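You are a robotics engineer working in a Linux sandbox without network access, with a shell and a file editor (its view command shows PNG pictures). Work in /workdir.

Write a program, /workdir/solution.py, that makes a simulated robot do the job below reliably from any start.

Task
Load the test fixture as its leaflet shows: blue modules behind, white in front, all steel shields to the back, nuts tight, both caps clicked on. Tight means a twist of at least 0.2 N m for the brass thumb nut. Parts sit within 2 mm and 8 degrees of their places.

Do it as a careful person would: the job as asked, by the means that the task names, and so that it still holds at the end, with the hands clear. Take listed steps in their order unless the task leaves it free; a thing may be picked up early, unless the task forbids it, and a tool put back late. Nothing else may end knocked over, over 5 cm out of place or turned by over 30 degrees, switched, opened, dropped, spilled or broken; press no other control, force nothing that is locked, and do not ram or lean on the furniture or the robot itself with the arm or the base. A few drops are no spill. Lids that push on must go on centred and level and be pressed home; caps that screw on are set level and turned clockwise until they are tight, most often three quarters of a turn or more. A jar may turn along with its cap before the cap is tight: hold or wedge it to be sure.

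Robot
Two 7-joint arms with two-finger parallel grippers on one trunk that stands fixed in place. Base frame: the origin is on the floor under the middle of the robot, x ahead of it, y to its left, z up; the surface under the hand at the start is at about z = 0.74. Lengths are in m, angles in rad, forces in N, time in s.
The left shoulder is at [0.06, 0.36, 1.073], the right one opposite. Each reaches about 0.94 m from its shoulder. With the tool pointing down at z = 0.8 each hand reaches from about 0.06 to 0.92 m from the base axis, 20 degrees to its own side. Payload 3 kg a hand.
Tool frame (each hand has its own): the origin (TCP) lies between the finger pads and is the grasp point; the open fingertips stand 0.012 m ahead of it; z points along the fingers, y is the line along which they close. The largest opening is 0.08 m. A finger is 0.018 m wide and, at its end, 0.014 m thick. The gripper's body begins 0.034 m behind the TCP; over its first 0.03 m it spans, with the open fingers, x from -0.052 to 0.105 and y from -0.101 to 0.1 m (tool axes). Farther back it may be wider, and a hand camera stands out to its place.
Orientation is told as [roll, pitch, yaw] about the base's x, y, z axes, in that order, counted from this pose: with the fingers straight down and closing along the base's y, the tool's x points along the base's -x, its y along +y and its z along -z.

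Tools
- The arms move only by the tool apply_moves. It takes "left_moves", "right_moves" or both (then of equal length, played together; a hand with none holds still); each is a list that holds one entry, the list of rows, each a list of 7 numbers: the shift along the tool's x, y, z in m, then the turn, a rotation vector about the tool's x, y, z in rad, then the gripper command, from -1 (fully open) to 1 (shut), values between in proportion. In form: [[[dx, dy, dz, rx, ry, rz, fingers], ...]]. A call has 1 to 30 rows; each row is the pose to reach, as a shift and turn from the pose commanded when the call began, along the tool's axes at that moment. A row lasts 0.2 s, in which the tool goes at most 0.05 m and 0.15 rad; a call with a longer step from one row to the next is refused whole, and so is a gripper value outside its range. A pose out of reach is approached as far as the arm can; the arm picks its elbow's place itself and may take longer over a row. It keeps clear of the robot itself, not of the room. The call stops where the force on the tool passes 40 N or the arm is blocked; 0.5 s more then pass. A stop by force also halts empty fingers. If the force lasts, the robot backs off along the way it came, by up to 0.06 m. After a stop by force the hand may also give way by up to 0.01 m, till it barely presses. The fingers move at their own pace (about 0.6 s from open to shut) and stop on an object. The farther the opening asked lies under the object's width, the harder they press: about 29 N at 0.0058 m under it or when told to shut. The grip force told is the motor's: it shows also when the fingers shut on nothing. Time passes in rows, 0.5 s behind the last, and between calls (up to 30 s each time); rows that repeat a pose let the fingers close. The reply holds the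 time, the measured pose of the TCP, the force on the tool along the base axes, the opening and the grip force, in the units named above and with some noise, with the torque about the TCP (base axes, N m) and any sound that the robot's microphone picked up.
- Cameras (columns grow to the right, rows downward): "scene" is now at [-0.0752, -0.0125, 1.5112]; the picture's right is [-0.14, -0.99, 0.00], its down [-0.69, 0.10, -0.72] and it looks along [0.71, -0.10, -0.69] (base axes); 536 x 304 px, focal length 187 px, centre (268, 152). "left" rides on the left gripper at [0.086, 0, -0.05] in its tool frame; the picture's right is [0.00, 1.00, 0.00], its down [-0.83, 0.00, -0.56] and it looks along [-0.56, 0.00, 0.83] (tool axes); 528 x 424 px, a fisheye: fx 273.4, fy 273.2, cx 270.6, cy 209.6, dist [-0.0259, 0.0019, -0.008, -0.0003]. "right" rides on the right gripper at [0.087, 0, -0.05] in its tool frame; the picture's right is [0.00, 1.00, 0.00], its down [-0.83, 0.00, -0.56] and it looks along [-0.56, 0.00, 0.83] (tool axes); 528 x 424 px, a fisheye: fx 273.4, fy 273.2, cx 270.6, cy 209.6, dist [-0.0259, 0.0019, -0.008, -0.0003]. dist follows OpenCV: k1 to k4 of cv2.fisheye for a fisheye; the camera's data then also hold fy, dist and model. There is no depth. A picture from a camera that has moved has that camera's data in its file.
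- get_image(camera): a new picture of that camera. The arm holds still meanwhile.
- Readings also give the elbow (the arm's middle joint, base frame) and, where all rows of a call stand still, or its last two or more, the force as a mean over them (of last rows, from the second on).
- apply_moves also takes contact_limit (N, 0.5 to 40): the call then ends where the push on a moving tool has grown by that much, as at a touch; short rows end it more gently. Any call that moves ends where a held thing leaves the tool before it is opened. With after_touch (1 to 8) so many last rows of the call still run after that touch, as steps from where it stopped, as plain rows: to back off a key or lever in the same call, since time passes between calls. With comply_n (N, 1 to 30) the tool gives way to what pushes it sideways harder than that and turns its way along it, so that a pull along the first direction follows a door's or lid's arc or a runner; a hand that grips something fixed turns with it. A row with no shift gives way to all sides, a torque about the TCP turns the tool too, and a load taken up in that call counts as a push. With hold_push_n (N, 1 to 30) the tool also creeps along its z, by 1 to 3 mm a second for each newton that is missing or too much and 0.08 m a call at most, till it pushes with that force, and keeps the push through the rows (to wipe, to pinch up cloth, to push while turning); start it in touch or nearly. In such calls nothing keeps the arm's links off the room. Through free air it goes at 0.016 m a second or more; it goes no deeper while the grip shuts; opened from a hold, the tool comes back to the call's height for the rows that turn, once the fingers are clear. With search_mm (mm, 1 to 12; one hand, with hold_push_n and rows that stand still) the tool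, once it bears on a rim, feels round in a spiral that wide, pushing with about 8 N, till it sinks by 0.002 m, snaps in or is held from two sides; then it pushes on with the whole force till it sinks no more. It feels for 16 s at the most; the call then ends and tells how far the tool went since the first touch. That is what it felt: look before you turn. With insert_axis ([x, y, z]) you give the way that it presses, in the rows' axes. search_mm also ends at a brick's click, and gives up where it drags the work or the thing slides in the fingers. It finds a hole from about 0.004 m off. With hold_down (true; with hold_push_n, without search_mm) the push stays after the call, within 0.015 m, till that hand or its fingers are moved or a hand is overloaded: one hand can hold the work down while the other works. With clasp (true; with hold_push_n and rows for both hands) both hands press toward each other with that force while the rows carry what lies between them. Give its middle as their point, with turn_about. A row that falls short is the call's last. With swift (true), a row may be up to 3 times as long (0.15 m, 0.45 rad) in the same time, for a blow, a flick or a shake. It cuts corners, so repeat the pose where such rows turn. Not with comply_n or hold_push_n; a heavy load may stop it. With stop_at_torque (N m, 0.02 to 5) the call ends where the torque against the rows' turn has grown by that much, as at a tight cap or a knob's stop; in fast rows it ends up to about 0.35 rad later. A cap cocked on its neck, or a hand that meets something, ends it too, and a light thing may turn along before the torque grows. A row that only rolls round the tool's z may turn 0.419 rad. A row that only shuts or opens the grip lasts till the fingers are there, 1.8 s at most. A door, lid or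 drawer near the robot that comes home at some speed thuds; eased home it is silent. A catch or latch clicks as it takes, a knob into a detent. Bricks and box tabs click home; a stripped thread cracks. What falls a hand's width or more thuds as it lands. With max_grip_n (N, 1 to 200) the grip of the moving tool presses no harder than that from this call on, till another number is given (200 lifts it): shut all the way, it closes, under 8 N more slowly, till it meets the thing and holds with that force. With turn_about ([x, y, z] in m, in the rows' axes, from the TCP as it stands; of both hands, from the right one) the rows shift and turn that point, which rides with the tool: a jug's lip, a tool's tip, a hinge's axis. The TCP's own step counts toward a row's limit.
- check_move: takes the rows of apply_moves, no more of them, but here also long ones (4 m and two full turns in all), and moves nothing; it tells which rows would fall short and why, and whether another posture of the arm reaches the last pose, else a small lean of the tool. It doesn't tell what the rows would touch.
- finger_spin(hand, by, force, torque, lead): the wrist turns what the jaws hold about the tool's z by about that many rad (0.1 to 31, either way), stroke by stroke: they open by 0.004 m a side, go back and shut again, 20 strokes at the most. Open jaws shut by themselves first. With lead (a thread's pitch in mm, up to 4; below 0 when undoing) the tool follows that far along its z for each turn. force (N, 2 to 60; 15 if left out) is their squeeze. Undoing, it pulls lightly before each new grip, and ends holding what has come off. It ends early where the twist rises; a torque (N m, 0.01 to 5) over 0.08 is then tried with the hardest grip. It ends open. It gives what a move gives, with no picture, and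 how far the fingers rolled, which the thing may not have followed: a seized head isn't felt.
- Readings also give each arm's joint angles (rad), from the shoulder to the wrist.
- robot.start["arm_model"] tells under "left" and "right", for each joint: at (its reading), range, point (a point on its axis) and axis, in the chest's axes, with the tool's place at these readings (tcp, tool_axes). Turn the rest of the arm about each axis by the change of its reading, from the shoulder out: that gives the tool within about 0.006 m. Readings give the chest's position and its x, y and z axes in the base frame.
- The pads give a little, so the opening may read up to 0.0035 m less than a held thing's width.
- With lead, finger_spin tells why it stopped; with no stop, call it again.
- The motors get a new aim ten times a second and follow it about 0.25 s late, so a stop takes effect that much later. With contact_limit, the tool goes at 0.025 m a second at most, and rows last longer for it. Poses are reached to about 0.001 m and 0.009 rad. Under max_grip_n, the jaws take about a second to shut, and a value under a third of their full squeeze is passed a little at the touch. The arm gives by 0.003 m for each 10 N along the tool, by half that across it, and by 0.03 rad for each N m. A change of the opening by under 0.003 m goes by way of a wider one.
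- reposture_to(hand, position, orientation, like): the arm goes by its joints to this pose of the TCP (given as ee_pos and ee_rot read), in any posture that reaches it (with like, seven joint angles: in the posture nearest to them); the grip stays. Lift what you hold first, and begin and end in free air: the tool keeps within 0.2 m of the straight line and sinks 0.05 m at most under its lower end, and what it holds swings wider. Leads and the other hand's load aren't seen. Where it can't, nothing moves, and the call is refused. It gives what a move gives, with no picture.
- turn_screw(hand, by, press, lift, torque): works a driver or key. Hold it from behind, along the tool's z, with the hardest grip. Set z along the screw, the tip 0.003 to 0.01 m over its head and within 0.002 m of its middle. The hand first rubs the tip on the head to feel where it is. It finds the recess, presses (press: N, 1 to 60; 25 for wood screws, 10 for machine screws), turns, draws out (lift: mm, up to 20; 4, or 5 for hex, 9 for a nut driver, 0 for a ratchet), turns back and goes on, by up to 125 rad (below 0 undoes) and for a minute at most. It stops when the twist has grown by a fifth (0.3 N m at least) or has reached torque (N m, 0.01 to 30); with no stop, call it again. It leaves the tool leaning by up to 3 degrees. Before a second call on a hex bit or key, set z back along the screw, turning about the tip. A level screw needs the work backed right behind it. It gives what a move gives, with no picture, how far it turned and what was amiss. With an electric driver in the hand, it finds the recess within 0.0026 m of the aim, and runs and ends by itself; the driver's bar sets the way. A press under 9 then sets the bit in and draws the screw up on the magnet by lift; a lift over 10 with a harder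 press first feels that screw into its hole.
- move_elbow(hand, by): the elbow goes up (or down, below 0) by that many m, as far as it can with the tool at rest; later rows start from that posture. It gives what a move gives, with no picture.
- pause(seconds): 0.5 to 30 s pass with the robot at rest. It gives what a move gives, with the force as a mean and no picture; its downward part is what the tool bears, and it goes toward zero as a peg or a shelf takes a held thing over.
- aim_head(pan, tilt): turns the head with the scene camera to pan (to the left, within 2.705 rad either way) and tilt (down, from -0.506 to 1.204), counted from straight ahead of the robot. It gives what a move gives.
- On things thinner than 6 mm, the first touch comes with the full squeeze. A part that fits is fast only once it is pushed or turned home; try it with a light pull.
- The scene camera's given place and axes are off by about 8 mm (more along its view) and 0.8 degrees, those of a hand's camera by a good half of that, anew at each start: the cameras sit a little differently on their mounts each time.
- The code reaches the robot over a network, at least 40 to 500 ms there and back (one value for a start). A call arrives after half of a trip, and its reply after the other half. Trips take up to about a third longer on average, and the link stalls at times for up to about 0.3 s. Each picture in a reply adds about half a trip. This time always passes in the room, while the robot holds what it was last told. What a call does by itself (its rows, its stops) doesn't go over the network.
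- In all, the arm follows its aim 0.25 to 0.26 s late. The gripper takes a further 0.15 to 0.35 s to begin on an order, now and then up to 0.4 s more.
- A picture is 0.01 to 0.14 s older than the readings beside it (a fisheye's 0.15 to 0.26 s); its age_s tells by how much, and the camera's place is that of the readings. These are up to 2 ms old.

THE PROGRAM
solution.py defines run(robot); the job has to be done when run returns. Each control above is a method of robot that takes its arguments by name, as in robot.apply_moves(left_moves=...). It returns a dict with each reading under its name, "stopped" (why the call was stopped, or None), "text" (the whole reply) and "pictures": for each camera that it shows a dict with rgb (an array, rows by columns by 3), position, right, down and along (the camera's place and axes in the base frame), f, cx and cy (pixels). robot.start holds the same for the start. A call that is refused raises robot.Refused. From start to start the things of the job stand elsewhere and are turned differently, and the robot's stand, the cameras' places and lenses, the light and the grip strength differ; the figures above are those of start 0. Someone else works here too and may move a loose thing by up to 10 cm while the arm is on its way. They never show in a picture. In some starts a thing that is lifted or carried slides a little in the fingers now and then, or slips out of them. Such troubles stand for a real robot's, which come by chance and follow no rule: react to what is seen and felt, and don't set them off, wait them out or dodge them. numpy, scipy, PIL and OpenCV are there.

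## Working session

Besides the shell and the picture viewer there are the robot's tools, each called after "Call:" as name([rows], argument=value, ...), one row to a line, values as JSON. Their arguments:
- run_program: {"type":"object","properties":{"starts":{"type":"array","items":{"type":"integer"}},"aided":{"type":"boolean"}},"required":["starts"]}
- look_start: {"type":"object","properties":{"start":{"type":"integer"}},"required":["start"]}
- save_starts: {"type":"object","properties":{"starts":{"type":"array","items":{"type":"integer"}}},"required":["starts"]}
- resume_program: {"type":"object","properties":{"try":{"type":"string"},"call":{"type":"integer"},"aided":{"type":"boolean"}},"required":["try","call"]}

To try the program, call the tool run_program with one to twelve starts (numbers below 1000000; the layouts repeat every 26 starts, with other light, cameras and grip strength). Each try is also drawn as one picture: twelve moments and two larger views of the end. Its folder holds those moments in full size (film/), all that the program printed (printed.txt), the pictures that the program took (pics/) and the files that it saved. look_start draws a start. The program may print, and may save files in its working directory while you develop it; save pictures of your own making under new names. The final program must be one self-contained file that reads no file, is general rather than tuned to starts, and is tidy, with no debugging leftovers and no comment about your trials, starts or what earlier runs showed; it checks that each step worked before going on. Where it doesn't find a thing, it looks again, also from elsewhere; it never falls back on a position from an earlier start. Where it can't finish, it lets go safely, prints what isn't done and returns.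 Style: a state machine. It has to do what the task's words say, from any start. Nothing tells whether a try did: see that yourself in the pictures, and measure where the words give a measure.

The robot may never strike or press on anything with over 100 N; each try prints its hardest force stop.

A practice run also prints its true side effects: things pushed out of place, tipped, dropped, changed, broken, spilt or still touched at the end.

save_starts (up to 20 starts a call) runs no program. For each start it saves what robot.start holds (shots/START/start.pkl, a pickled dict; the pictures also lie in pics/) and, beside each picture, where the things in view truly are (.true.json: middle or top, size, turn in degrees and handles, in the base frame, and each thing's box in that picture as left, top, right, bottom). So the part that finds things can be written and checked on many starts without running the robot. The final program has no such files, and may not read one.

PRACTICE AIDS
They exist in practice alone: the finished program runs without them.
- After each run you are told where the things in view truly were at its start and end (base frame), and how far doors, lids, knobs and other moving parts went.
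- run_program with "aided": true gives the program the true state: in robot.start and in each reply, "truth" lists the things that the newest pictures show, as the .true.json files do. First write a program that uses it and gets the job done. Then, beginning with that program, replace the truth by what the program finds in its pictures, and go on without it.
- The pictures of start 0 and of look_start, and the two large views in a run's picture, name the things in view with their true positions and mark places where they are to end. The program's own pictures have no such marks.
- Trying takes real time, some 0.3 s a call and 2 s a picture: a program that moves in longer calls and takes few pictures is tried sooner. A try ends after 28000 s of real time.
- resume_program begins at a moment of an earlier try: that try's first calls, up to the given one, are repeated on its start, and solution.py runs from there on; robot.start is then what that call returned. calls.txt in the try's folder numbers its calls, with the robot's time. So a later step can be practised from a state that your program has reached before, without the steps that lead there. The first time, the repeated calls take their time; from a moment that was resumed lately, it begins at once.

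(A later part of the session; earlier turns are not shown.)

```bash
cd /workdir; cat src/7_job.py
```

```text
# ------------------------------------------------------------------------------------------- the job

NOTHING = np.zeros((0, 3))
NUT_SEAT, NUT_START = 27 * MM, 33.2 * MM        # a nut's foot over the plate: when tight, and as it meets the thread
NUT_OPENING = 35 * MM
ENOUGH_TORQUE, AIMED_TORQUE = .2, .33           # N m
SURE, POSSIBLE = .62, .36                       # resemblances


class Part:
    """A loose part, with its pose as last seen."""

    def __init__(self, kind, T):
        self.kind, self.pose = kind, T


class Place:
    """Where a part belongs on the fixture. A module's place moves with its nest bar, which has some play."""

    def __init__(self, name, kind, position, nest=None):
        self.name, self.kind, self.position, self.nest = f'{name} {kind.name}', kind, np.array(position), nest
        self.seated = None        # the pose of the part that is there
        self.done = False
        self.attempts = 0

    def goal(self, fixture):
        if self.nest:
            return self.nest.seated @ pose(self.position - self.nest.position)
        return fixture @ pose(self.position)


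def leaflet_steps():
    rows = (('back', BACK_ROW), ('front', FRONT_ROW))
    nests = [Place(row, NEST, (x, 0, 0)) for row, x in rows]
    return (nests
            + [Place(f'no. {number}', kind, nest.position + (0, y, 8 * MM), nest)
               for kind, nest in zip((BLUE, WHITE), nests) for number, y in enumerate(POCKETS_Y, 1)]
            + [Place(row, CONTACT, (x, 0, 17 * MM)) for row, x in rows]
            + [Place(f'{row} {side}', NUT, (x, y, NUT_SEAT)) for row, x in rows for side, y in (('left', STUD_Y), ('right', -STUD_Y))]
            + [Place('left', RED, (0, TERMINAL_Y, 0)), Place('right', YELLOW, (0, -TERMINAL_Y, 0))])


class Job:
    """The state machine. Each state is a method that returns the next one."""
    MAX_ATTEMPTS = 24

    def __init__(self, robot):
        self.link = Link(robot)
        self.arms = [Arm(self.link, 'left'), Arm(self.link, 'right')]      # the first is at work, the other waits
        self.places = leaflet_steps()
        self.fixture, self.inset, self.furniture, self.loose = None, None, [], []
        self.place, self.part, self.carry = self.places[0], None, None
        self.holding, self.in_hand, self.doubted = False, None, False

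    def run(self):
        state = self.locate
        while state:
            try:
                state = state()
            except (Trouble, self.link.robot.Refused) as trouble:
                print(f'{self.place.name}: {trouble}')
                self.place.attempts += 1
                state = self.recover if self.place.attempts < self.MAX_ATTEMPTS else self.finish
            except CannotFinish as reason:
                print(f'Cannot go on: {reason}')
                state = self.finish

    # --- what is known

    @property
    def arm(self):
        return self.arms[0]

    def other_parts(self):
        return ([(part.kind.shape, part.pose) for part in self.loose if part is not self.part]
                + [(place.kind.shape, place.seated) for place in self.places if place.seated is not None])

    def known(self):
        """All that a picture may show and that is not the part in question."""
        return [(MARKINGS, self.fixture)] + [thing for thing in self.furniture if thing[0] is LEAFLET] + self.other_parts()

    def relief(self, with_part=False):
        if self.fixture is None:
            return Relief(TABLE_Z, [])
        part = [(self.part.kind.shape, self.part.pose)] if with_part and self.part and not self.holding else []
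        return Relief(origin(self.fixture)[2] - PLATE_HEIGHT, [(FIXTURE, self.fixture)] + self.furniture + self.other_parts() + part)

    # --- moving and looking

    def travel(self, arm, goal, rest=4):
        carrying = self.holding and arm is self.arm
        load = apply(inv(self.carry.grasp), self.part.kind.cloud) if carrying else NOTHING
        poses = route(arm, goal, self.relief(with_part=True), load)
        stopped = arm.follow(poses + poses[-1:] + arm.way(poses[-1], goal, .02) + [goal] * rest)
        if carrying:
            self.check_hold(stopped)
        if stopped:
            raise Trouble(f'the {arm.side} arm stopped: {stopped}')

    def use(self, arm):
        """Makes room for this arm by sending the other one home."""
        self.arms.sort(key=lambda other: other is not arm)
        self.send_home(self.arms[1])

    def send_home(self, arm):
        if norm(origin(arm.aim) - origin(arm.home)) > .03:
            self.travel(arm, arm.home, rest=1)

    def picture_from(self, arm, T):
        self.travel(arm, T)
        return arm.picture()

    def look_at(self, kind, T):
        arm, pair = viewpoints(self.arms, apply(T, kind.middle), .18 if kind.is_bar else .125, self.relief(with_part=True), NOTHING)
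        self.use(arm)
        return [self.picture_from(arm, U) for U in pair]

    def overview(self):
        """Pictures of the whole table, from a little elsewhere each time."""
        views, offset = [], RANDOM.uniform(-.02, .02, 3) * (self.place.attempts > 0)
        for arm in list(self.arms):
            self.use(arm)
            arm.opening = arm.FULL_OPENING
            own = [self.picture_from(arm, tool_pose(offset + (x, arm.sign * y - .03, .96)))
                   for x, y in ((.66, .36), (.8, .34), (.76, .1), (.66, .08))]
            arm.balance = colour_balance(own)
            views += own
        return views

    def check_hold(self, stopped):
        if (stopped and 'left the tool' in stopped) or self.arm.width < 4 * MM:
            self.holding = False
            self.part.pose = self.arm.pose @ inv(self.carry.grasp)
            cloud = apply(self.part.pose, self.part.kind.cloud)
            self.part.pose = shifted(self.part.pose, min(0, self.relief().support(cloud) - cloud[:, 2].min()) * Z)
            raise Trouble('the part slipped out of the fingers')

    def lower(self, goal, push, step=2 * MM):
        """Goes gently down towards the goal; tells how far over it the tool stays."""
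        stopped = self.arm.move(goal, step, rest=1, free=False, contact_limit=push)
        if self.holding:
            self.check_hold(stopped)
        return (origin(self.arm.pose) - origin(goal))[2]

    def let_go(self):
        self.part.pose = self.arm.pose @ inv(self.carry.grasp)
        self.holding = False
        self.arm.grip(self.carry.opening)
        self.arm.move(shifted(self.arm.aim, .03 * Z), step=.01)

    # --- states: getting to know the table

    def locate(self):
        views = self.overview()
        self.fixture, self.inset = find_fixture(views), find_table(views)
        if self.fixture is None:
            raise Trouble('the fixture is not in sight')
        self.furniture = find_furniture(views, self.fixture, self.inset)
        self.first_views = views
        return self.calibrate

    def calibrate(self):
        views, target, relief = [], apply(self.fixture, 12 * MM * X), self.relief()
        for arm in list(self.arms):
            self.use(arm)
            for distance, heading, pitch in ((.15, 45, 0), (.17, 0, 22), (.13, -5, 5), (.16, -45, 25), (.16, -100, 15),
                                             (.14, -170, 0), (.14, -170, -25)):
                T = arm.viewpoint(target, distance, arm.sign * heading * DEG, pitch * DEG)
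                if arm.reaches(T) and relief.depth(apply(T, PALM), True) < -.03:
                    views.append(self.picture_from(arm, T))
        views += [view for view in self.first_views if view.sees(target)]
        self.fixture, quality = calibrate(self.fixture, views, self.arms)
        if quality < .5:
            raise Trouble('the pictures of the fixture do not agree')
        self.first_views = None
        return self.survey

    def survey(self):
        views = self.overview()
        self.part, self.loose, self.inset = None, [], find_table(views)
        self.furniture = find_furniture(views, self.fixture, self.inset)
        places, relief = Relief.CELLS[::2, ::2][self.inset[::2, ::2] > 4 * MM], self.relief()
        for fallen, kind in itertools.product((False, True), (NEST, CONTACT, BLUE, NUT, WHITE, RED, YELLOW)):
            missing = (sum(place.kind is kind and place.seated is None for place in self.places)
                       - sum(part.kind is kind for part in self.loose))
            if missing:
                sightings = find_parts(kind, views, places, relief, self.known(), missing, fallen)
                self.loose += [Part(kind, T) for match, T in sightings if match > (.25 if fallen else .45)]
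        return self.choose

    # --- states: one part after the other

    def choose(self):
        waiting = [place for place in self.places if not place.done]
        if not waiting:
            return self.finish
        self.place = waiting[0]
        if self.place.seated is not None:
            return self.fasten
        parts = [part for part in self.loose if part.kind is self.place.kind]
        if not parts:
            self.place.attempts += 5
            raise Trouble('the part is not in sight')
        self.part = min(parts, key=lambda part: norm(origin(part.pose) - origin(self.fixture)) - 10 * origin(part.pose)[2])
        return self.inspect

    def inspect(self):
        kind, believed, known, relief = self.part.kind, self.part.pose, self.known(), self.relief()
        views = self.look_at(kind, believed)
        T = level_pose(kind, believed, views, relief, known)
        sightings = [(resemblance(kind, T, views, known), T)]
        places = Relief.CELLS[::2, ::2][self.inset[::2, ::2] > 4 * MM]
        places = places[norm(places - origin(believed)[:2]) < (.2 if kind.is_bar else .11)]
        for fallen in (False, True):
            if max(match for match, _ in sightings) < SURE:
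                sightings += find_parts(kind, views, places, relief, known, 1, fallen)
        match, T = max(sightings, key=lambda sighting: sighting[0])
        self.match = match
        if match < POSSIBLE:
            self.loose.remove(self.part)
            self.part = None
            raise Trouble('the part is not where it was')
        self.part.pose = T
        self.place.attempts += .5
        moved = norm(apply(T, kind.middle) - apply(believed, kind.middle))
        if moved > .025:
            raise Trouble('the part lies elsewhere than it did')
        self.doubted &= moved < 1.5 * MM
        return self.plan

    def plan(self):
        kind, goal = self.part.kind, self.place.goal(self.fixture)
        planner = Planner(self.arms, self.relief(), self.inset, kind, self.part.pose,
                          lambda count: RANDOM.uniform(0, .08 * max(0, self.place.attempts - 3), count))
        if tilt_of(self.part.pose) > 45 * DEG:
            self.carry = planner.right()
        else:
            self.carry = planner.bring(shifted(goal, (NUT_START - NUT_SEAT) * Z * (kind is NUT)))
        if not self.carry:
            self.place.attempts += 3
            raise Trouble('no hand can take the part where it lies')
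        return self.pick

    def pick(self):
        carry, kind, T = self.carry, self.part.kind, self.part.pose
        self.use(carry.arm)
        self.arm.opening = carry.opening
        view = self.picture_from(self.arm, shifted(T @ carry.grasp, .024 * Z))
        seen = fit(kind.shape, T, [view], freedom(2, 2), self.known())
        self.hover = norm(view.project(origin(seen)) - view.project(origin(T))), resemblance(kind, seen, [view], self.known())
        if not self.doubted and (self.hover[0] > 5 or self.hover[1] < POSSIBLE):
            self.doubted = True
            raise Trouble('the part seems to have been moved')
        self.doubted = False
        if self.lower(T @ carry.grasp, push=5, step=3.5 * MM) > 2.5 * MM:
            raise Trouble('the fingers met something on the way down')
        self.arm.grip(0)
        if abs(self.arm.width - carry.width) > (3 * MM if tilt_of(T) < 45 * DEG else .7 * carry.width):
            raise Trouble('the fingers did not close on the part as planned')
        offset = origin(inv(carry.grasp) @ inv(T) @ self.arm.pose)
        carry.grasp = carry.grasp @ pose(offset * [1, 0, 1])
        self.holding = True
        if carry.final and not kind.is_bar:
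            self.in_hand = self.arm.picture()
        return self.transport

    def transport(self):
        kind, over = self.part.kind, self.carry.target @ self.carry.grasp
        if not self.carry.final:
            self.travel(self.arm, shifted(over, 12 * MM * Z), rest=2)
            return self.set_down
        self.travel(self.arm, shifted(over, (kind.entry + (10 * MM if kind.is_bar else 5 * MM)) * Z))
        return self.align if kind.is_bar else self.check_grasp

    def set_down(self):
        self.lower(self.carry.target @ self.carry.grasp, push=6)
        self.let_go()
        return self.inspect

    def check_grasp(self):
        self.slid = slide_between(self.in_hand, self.arm.picture(), self.part.kind, inv(self.carry.grasp))
        if self.slid > 3 + self.place.attempts / 4:
            raise Trouble('the part has slid in the fingers')
        return self.insert

    def align(self):
        """Measures how the bar hangs in the hand, with the other hand's camera at its far end."""
        kind, T = self.part.kind, self.arm.pose @ inv(self.carry.grasp)
        far_end = max(apply(T, np.outer([-1, 1], STUD_Y * Y) + kind.middle), key=lambda end: norm(end - origin(self.arm.pose)))
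        other, pair = viewpoints(self.arms[1:], far_end, .14, self.relief(), apply(self.arm.pose, PALM))
        views = [self.picture_from(other, U) for U in pair]
        self.send_home(other)
        views.append(self.arm.picture())
        self.check_hold(None)
        T = hanging_pose(kind, T, self.arm.pose, views)
        self.match = resemblance(kind, T, views, ())
        self.carry.grasp = inv(T) @ self.arm.pose
        tool = self.carry.target @ self.carry.grasp
        if self.match < POSSIBLE or not (self.arm.reaches(tool, 2 * MM) and self.relief().admits(shifted(tool, 2 * MM * Z), self.carry.opening)):
            raise Trouble('the bar has slid in the fingers')
        return self.insert

    def insert(self):
        kind, tool = self.part.kind, self.carry.target @ self.carry.grasp
        for offset in np.array([0 * X, X, -X, Y, -Y]) * 1.2 * MM:
            self.check_hold(self.arm.move(shifted(tool, offset + kind.entry * Z), step=.006, rest=4))
            self.short = self.lower(shifted(tool, offset - kind.press * Z), kind.push) - kind.press
            if self.short < 1.6 * MM:
                self.let_go()
                return self.check
            if kind.is_bar:
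                break
        raise Trouble('the part does not go in')

    def check(self):
        kind, known = self.part.kind, self.known()
        views = self.look_at(kind, self.part.pose)
        if self.place.nest:
            self.place.nest.seated = fit(NEST.shape, self.place.nest.seated, views, freedom(.4, .4, yaw=.1), known)
        goal = shifted(self.place.goal(self.fixture), (NUT_START - NUT_SEAT) * Z * (kind is NUT))
        angle = .7 if kind.is_bar else 4
        T = self.part.pose = fit(kind.shape, goal, views, freedom(1.2, 1.2, 1.5, angle, angle * (not kind.is_round)), known)
        beside, over = kind.misfit(T, goal)
        self.match = resemblance(kind, T, views, known), beside * 1e3, over * 1e3
        if self.match[0] < POSSIBLE or beside > 2.5 * MM or over > (4 if kind is NUT else 2.2) * MM:
            raise Trouble('the part does not sit in its place')
        self.place.seated = goal if kind.is_round else fit(kind.shape, goal, views, freedom(.6, .6, yaw=angle / 3), known)
        self.loose.remove(self.part)
        self.part = None
        return self.fasten if kind is NUT else self.tick_off

    def fasten(self):
        seat = origin(self.place.goal(self.fixture))
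        arm, stroke = nut_stroke(self.arms, seat, NUT_OPENING, self.relief())
        self.use(arm)
        arm.opening = NUT_OPENING
        self.travel(arm, shifted(stroke[0], .022 * Z))
        if self.lower(stroke[0], push=5, step=3.5 * MM) > 2.5 * MM:
            raise Trouble('the fingers met something on the way down')
        spanner = Spanner(arm, stroke, seat)
        while spanner.turned < 11 * 2 * np.pi:
            if spanner.run_down() and spanner.tighten() >= ENOUGH_TORQUE:
                arm.move(shifted(arm.aim, .03 * Z), step=.01)
                self.place.seated = self.place.goal(self.fixture)
                return self.tick_off
        raise Trouble('the nut does not get tight')

    def tick_off(self):
        self.place.done = True
        print(f'{self.place.name}: done')
        return self.choose

    # --- states: when something went wrong, and the end

    def recover(self):
        if self.holding:
            self.put_back()
        elif self.arm.opening == 0:
            self.arm.grip(max(self.arm.width + 10 * MM, 20 * MM))
        if self.fixture is None or self.first_views:
            return self.locate
        return self.inspect if self.part else self.survey

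    def put_back(self):
        tool = self.part.pose @ self.carry.grasp
        self.travel(self.arm, shifted(tool, 12 * MM * Z), rest=2)
        self.lower(tool, push=6)
        self.let_go()

    def finish(self):
        for step in (lambda: self.holding and self.put_back(), lambda: self.arm.grip(self.arm.width + 10 * MM),
                     lambda: self.send_home(self.arms[1]), lambda: self.send_home(self.arm)):
            try:
                step()
            except (Trouble, self.link.robot.Refused) as trouble:
                print(f'While clearing the hands: {trouble}')
        waiting = [place.name for place in self.places if not place.done]
        print(f'Not done: {", ".join(waiting)}.' if waiting else 'The fixture is loaded.')


def run(robot):
    Job(robot).run()
```

```bash
cd /workdir; cat src/2_view.py src/5_search.py
```

```text
# ------------------------------------------------------------------------------------------- pictures

class View:
    """One picture of a hand camera (a fisheye)."""

    def __init__(self, picture, arm):
        self.arm, self.tool = arm, arm.pose
        self.image = cv2.GaussianBlur(np.asarray(picture['rgb'], np.float32), (0, 0), .6)
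        axes = np.stack([picture['right'], picture['down'], picture['along']], 1)
        self.stated = pose(picture['position'], Rotation.from_matrix(axes).as_rotvec())
        self.focus = np.array([picture['f'], picture['fy']])
        self.centre = np.array([picture['cx'], picture['cy']])
        self.lens = np.r_[np.array(picture['dist'])[::-1], 1]
        gap = arm.width / 2 / MM
        self.hand = np.array([[(-10, gap - .5, -8), (10, gap + 16, 13)], [(-10, -gap - 16, -8), (10, .5 - gap, 13)],
                              [(-12, gap + 5, -18), (12, gap + 24, -4)], [(-12, -gap - 24, -18), (12, -gap - 5, -4)],
                              [(-12, gap + 8, -40), (12, gap + 30, -16)], [(-12, -gap - 30, -40), (12, -gap - 8, -16)],
                              [(-22, -105, -100), (22, 105, -32)]]) * MM

    @property
    def camera(self):
        return self.stated @ self.arm.mount

    @property
    def eye(self):
        return origin(self.camera)

    def project(self, points):
        q = apply(inv(self.camera), points)
        radius = np.maximum(np.hypot(q[..., 0], q[..., 1]), 1e-12)
        angle = np.minimum(np.arctan2(radius, q[..., 2]), 1.3)
        return q[..., :2] * (angle * np.polyval(self.lens, angle ** 2) / radius)[..., None] * self.focus + self.centre

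    def frames(self, pixels):
        """Which pixels lie well inside the picture's lit circle."""
        size = np.array(self.image.shape[1::-1])
        return (pixels > 5).all(-1) & (pixels < size - 6).all(-1) & (norm((pixels - self.centre) / self.focus) < .98)

    def sees(self, points):
        """Which points are in the picture and not behind the camera's own hand."""
        to_tool = inv(self.tool)
        eye = apply(to_tool, self.eye)
        behind = entry_into_boxes(eye, apply(to_tool, points) - eye, self.hand[:, 0], self.hand[:, 1]) < 1
        return self.frames(self.project(points)) & ~behind

    def uncovered(self, things):
        """A mask of the pixels that show neither the hand nor any of the things, each a shape with its pose."""
        mask = self.frames(grid(*map(np.arange, self.image.shape[:2]))[..., ::-1]).astype(np.uint8)
        for boxes, T in [(self.hand, self.tool)] + [(shape.boxes, T) for shape, T in things]:
            for box in boxes:
                pixels = self.project(apply(T, fill_boxes([box], .04)))
                if (norm((pixels - self.centre) / self.focus) < 1.1).any():
                    cv2.fillConvexPoly(mask, cv2.convexHull(pixels.round().astype(np.int32)), 0)
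        return cv2.erode(mask, np.ones((7, 7))).astype(np.float32)

    def sample(self, pixels):
        """The colours at a two-dimensional array of pixels."""
        return cv2.remap(self.image, pixels.astype(np.float32), None, cv2.INTER_LINEAR, borderMode=cv2.BORDER_REPLICATE)

    def likeness(self, colour, points):
        """From 0 to 1, how much a two-dimensional array of points has the named colour."""
        return likeness(colour, self.sample(self.project(points)) * self.arm.balance)


def colour_balance(views):
    """The gains that give the green table, which fills most of these pictures, a standard colour."""
    colours = np.concatenate([view.image[view.uncovered([]) > 0][::20] for view in views])
    greenness = np.log(colours + 6) @ [-1, 2, -1]
    return np.array([88, 116, 94]) / np.median(colours[greenness >= np.percentile(greenness, 30)], 0)


def likeness(colour, rgb):
    def above(value, limit, margin):
        return np.clip(.5 + (value - limit) / (2 * margin), 0, 1)

    r, g, b = np.moveaxis(np.log(rgb + 6), -1, 0)
    warm, cold, light = r - g, b - g, rgb.mean(-1)
    if colour == 'table':
        return above(-warm, .13, .04) * above(warm, -.5, .06) * above(-abs(cold + .18), -.2, .05) * above(light, 38, 8)
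    if colour == 'green':
        return above(-warm, .42, .12) * above(-cold, .15, .1)
    if colour == 'red':
        return above(warm, .65, .15)
    if colour == 'yellow':
        return above(-cold, .75, .3) * above(-abs(warm - .15), -.22, .06)
    if colour == 'brass':
        return np.maximum(above(-cold, .33, .1) * above(-abs(warm - .22), -.3, .06), above(light, 215, 15) * above(r - b, .15, .05))
    if colour == 'blue':
        return above(b - r, .4, .15) * above(cold, .15, .1)
    if colour == 'pale':
        return above(warm, -.12, .04) * above(b - r, -.4, .08) * above(r - b, -.25, .08) * above(light, 68, 18)
    if colour == 'dark':
        grey = above(warm, -.16, .05) * above(b - r, -.6, .1) * above(r - b, -.4, .1)
        return np.maximum(above(-light, -95, 25) * grey, above(-light, -34, 8))
    raise ValueError(colour)



# ------------------------------------------------------------------------------------------- finding things

class Relief:
    """A map of how high some things, each a shape with its pose, stand over each place on the table."""
    CELL, CORNER = 2 * MM, np.array([.44, -.76])
    CELLS = grid(np.arange(340), np.arange(720)) * CELL + CORNER

    def __init__(self, table, things):
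        self.table, self.heights = table, np.full(self.CELLS.shape[:2], table, np.float32)
        for shape, T in things:
            rows, columns = self.index(apply(T, fill_boxes(shape.boxes, 1.)))
            area = np.s_[rows.min():rows.max() + 1, columns.min():columns.max() + 1]
            above = apply(inv(T), np.insert(self.CELLS[area], 2, 2., -1))
            tops = 2. - entry_into_boxes(above, -T[2, :3], shape.boxes[:, 0], shape.boxes[:, 1])
            self.heights[area] = np.maximum(self.heights[area], tops)
        self.widened = cv2.dilate(self.heights, cv2.getStructuringElement(cv2.MORPH_ELLIPSE, (9, 9)))

    @classmethod
    def index(cls, points):
        cells = ((points[..., :2] - cls.CORNER) / cls.CELL + .5).astype(int)
        return tuple(np.clip(cells[..., axis], 0, cls.CELLS.shape[axis] - 1) for axis in (0, 1))

    def depth(self, points, widened=False):
        """How deep the deepest of each set of points lies in the things; below 0 if they are clear."""
        return ((self.widened if widened else self.heights)[self.index(points)] - points[..., 2]).max(-1)

    def support(self, points):
        """The height of the surface that lies under most of each set of points."""
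        return np.percentile(self.heights[self.index(points)], 45, axis=-1, method='lower')

    def admits(self, tools, openings):
        """In which of these poses the hand touches nothing."""
        return (self.depth(apply(tools, fingers_at(openings))) < -.4 * MM) & (self.depth(apply(tools, PALM), True) < -2 * MM)


class Evidence:
    """Where some pictures show each colour, leaving out what known things cover."""

    def __init__(self, views, things):
        self.views, self.masks, self.layers = views, [view.uncovered(things) for view in views], {}

    def of(self, colour, points):
        if colour not in self.layers:
            self.layers[colour] = [np.dstack([likeness(colour, view.image * view.arm.balance) * mask, mask]).astype(np.float32)
                                   for view, mask in zip(self.views, self.masks)]
        total = 0
        for view, layer in zip(self.views, self.layers[colour]):
            sight = view.eye - points
            weight = (sight[..., 2] / 16) ** 2 / dot(sight, sight) ** 3
            total = total + cv2.remap(layer, view.project(points).astype(np.float32), None, cv2.INTER_LINEAR) * weight[..., None]
        return total[..., 0] / (total[..., 1] + .02)

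    def score(self, signs, poses):
        return sum(weight * self.of(colour, apply(poses, points)).mean(-1) for colour, points, weight in signs)

    def search(self, signs, places, yaws, motions, count):
        """Up to count poses near the places at which the signs show best, each with its score."""
        def best_apart(poses, count, extent):
            scores, kept = self.score(signs, poses), []
            while len(kept) < count and scores.max() > .1:
                kept.append((scores.max(), poses[scores.argmax()]))
                scores[(abs(apply(inv(kept[-1][1]), origin(poses)))[:, :2] < extent).all(1)] = 0
            return kept

        colour, points, _ = signs[0]
        extent = abs(points).max(0)[:2] + 4 * MM
        shown = np.concatenate([self.of(colour, some[None] + points.mean(0) * Z)[0] for some in np.array_split(places, 4)])
        places = RANDOM.permutation(places[shown > .5])[:3600 // len(yaws)]
        if not len(places):
            return []
        poses = shifted(turns(yaws), places[:, None]).reshape(-1, 4, 4)
        anchors = points[RANDOM.integers(len(points), size=len(poses))] * RANDOM.integers(2, size=(len(poses), 1))
        poses = poses @ pose(anchors * [-1, -1, 0])
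        poses = np.array([T for _, T in best_apart(poses, 4 * count + 12, extent / 2)] or poses[:1])
        for spread in (2, 2, 2, 1.5, 1, .7, .4, .2):
            steps = RANDOM.normal(size=(len(poses), 30, motions.shape[1])) * np.linspace(0, spread, 30)[:, None] @ motions.T
            trials = poses[:, None] @ pose(steps[..., :3], steps[..., 3:])
            poses = trials[np.arange(len(poses)), self.score(signs, trials.reshape(-1, 4, 4)).reshape(-1, 30).argmax(1)]
        return best_apart(poses, count, extent)


def slab_signs(x0, x1, half, z):
    """The signs of a dark slab, in mm."""
    inside = grid(np.linspace(x0 + 4, x1 - 4, 4), np.linspace(4 - half, half - 4, 7), [z]).reshape(-1, 3) * MM
    return [('dark', inside, 1.), ('dark', ring_around(inside, 9 * MM), -1.)]


def find_fixture(views):
    """The pose of the dark plate with a red and a yellow terminal, or None."""
    discs = [(colour, np.c_[circle(9, 0, side * TERMINAL_Y / MM)[::4], np.zeros(7)] * MM, .5)
             for colour, side in (('red', 1), ('yellow', -1))]
    places = np.insert(Relief.CELLS[::2, ::2].reshape(-1, 2), 2, TABLE_Z + PLATE_HEIGHT, 1)
    found = Evidence(views, []).search(discs + slab_signs(-20, 150, 150, 0), places, range(-40, 41, 4), freedom(4, 4, yaw=2), 1)
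    return found[0][1] if found and found[0][0] > 1.1 else None


def find_furniture(views, fixture, inset):
    """The leaflet and the modules' tray, each as a shape with its pose, as far as they show."""
    places = np.insert(Relief.CELLS[::3, ::3][inset[::3, ::3] > 0], 2, origin(fixture)[2] - PLATE_HEIGHT, 1)
    foot = grid([2], np.linspace(-205, 205, 16), [5]).reshape(-1, 3) * MM
    rims = np.array([(x, side * y, 2.14 * x) for x in (8, 24) for y in (180, 194, 207) for side in (-1, 1)]) * MM
    leaflet = [('pale', foot, 1.), ('pale', foot * [-3, 1, 0], -1.), ('table', rims, -.5), ('table', rims * [1, 1.19, 1], .5)]
    found = []
    for shape, signs, yaws in ((LEAFLET, leaflet, range(-30, 31, 5)), (TRAY, slab_signs(-55, 55, 113, 4), range(0, 180, 15))):
        matches = Evidence(views, [(FIXTURE, fixture)] + found).search(signs, places, yaws, freedom(10, 16, yaw=yaws.step / 2), 2)
        found += [(shape, T) for score, T in matches[:1] if score > .6]
    return found


def find_table(views):
    """For each cell of a relief, how far it lies inside the green table's edge."""
    shown = Evidence(views, []).of('table', np.insert(Relief.CELLS, 2, TABLE_Z, -1)) > .5
    labels, _ = ndimage.label(ndimage.binary_opening(shown, iterations=3))
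    inside = np.zeros(labels.shape, np.uint8)
    if labels.any():
        cells = np.argwhere(labels == np.bincount(labels[labels > 0]).argmax())
        cv2.fillConvexPoly(inside, cv2.convexHull(cells[:, ::-1].astype(np.int32)), 1)
    return ndimage.distance_transform_edt(inside) * Relief.CELL


def resemblance(kind, T, views, blockers):
    """From 0 to about 1, how well the pictures bear out that a part lies so."""
    match = edge_support(kind.shape, T, views, blockers) * (.3 + colour_support(kind.shape, T, views, blockers))
    if kind in (BLUE, WHITE) and tilt_of(T) < 45 * DEG:
        rings = apply(T, np.array([np.c_[circle(radius, LENS_X), np.full(12, 6.6)] for radius in (2, 4.6)]) * MM)
        lens, around = np.mean([np.median(view.sample(view.project(rings))[..., 2], 1) for view in views], 0)
        match += .3 * np.clip(1 - lens / around, -.1, .4) - .06
    return match


def level_pose(kind, T, views, relief, blockers):
    """The best pose near T in which the part stands upright on what is under it."""
    T = pose([*origin(T)[:2], relief.support(apply(T, kind.cloud))], heading_of(T[:3, 0]) * Z)
    return fit(kind.shape, T, views, freedom(2, 2, yaw=0 if kind.is_round else .7 if kind.is_bar else 6), blockers)


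def find_parts(kind, views, places, relief, known, count=1, fallen=False):
    """The best sightings of a kind of part at the places, each a resemblance and a pose. fallen: also tilted or tipped."""
    covering = [(shape, T) for shape, T in known if shape is not NEST.shape or kind.colour == 'pale']
    evidence, sightings = Evidence(views, covering), []
    places = np.c_[places, relief.heights[Relief.index(places)]]
    for rest, loose in itertools.product(kind.rests if fallen else kind.rests[:1], (0, 1) if fallen else (0,)):
        turnable = not kind.is_round or abs(rest[2, 2]) < .5
        angle, signs = (1.5 if kind.is_bar else 15), kind.signs(rest)
        yaws = range(0, 180, 4 if kind.is_bar else 30) if turnable else [0]
        coarse = freedom(3, 14 if kind.is_bar else 3, loose * (10 if kind.is_bar else 3), 3 * loose * kind.is_bar, angle * turnable)
        for _, T in evidence.search(signs, places, yaws, coarse, count + 1):
            near = sorted(views, key=lambda view: norm(view.eye - origin(T)) + ~view.sees(origin(T)))[:4]
            blockers = [(shape, U) for shape, U in known if norm(origin(U) - origin(T)) < .2]
            fine = freedom(2.5, 2.5, 2 * loose, loose * angle, angle * turnable * (.5 if kind.is_bar else 1))
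            sided = turnable and not (kind.is_bar and abs(rest[2, 2]) > .5)
            for turn in turns(range(0, 360, 180 if kind.is_bar else 45 if kind.is_round else 90) if sided else [0]):
                U = fit(kind.shape, T @ turn @ rest, near, fine, blockers, span=16)
                sightings.append((resemblance(kind, U, near, blockers) - .08 * loose - .04 * (rest[2, 2] < .5), U))
                if loose and tilt_of(U) < 20 * DEG:
                    U = level_pose(kind, U, near, relief, blockers)
                    sightings.append((resemblance(kind, U, near, blockers), U))
    kept = []
    for match, T in sorted(sightings, key=lambda sighting: -sighting[0]):
        if all((abs(apply(inv(U) @ T, kind.middle) - kind.middle) > 1.5 * (kind.bounds[1] - kind.middle)).any() for _, U in kept):
            kept.append((match, T))
    return kept[:count]


def hanging_pose(kind, T, tool, views):
    """The pose of a held bar, which may have sunk or swung about the fingers. Its roll is left as it is."""
    lever, across = origin(T) - origin(tool), T[:3, 0]
    for shift, droop, span in ((2.5, 2.5, 36), (1, .4, 10)):
        swings = [np.r_[np.cross(axis, lever), axis] * angle * DEG for axis, angle in ((across, droop), (Z, .5))]
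        T = fit(kind.shape, T, views, np.column_stack([freedom(shift, shift, shift), *swings]), span=span)
    return T


def slide_between(before, after, kind, held):
    """By how many pixels a held part has moved from one picture of its own hand to another."""
    corners = []
    for view in (before, after):
        x, y, z = view.tool[:3, :3].T
        motions = np.column_stack([np.r_[1.5 * MM * x, 0 * x], np.r_[.5 * MM * y, 0 * y], np.r_[1.5 * MM * z, 0 * z], np.r_[0 * y, 4 * DEG * y]])
        T = fit(kind.shape, view.tool @ held, [view], motions, span=16)
        corners.append(view.project(apply(T, kind.corners)))
    return norm(corners[1] - corners[0]).max()
```

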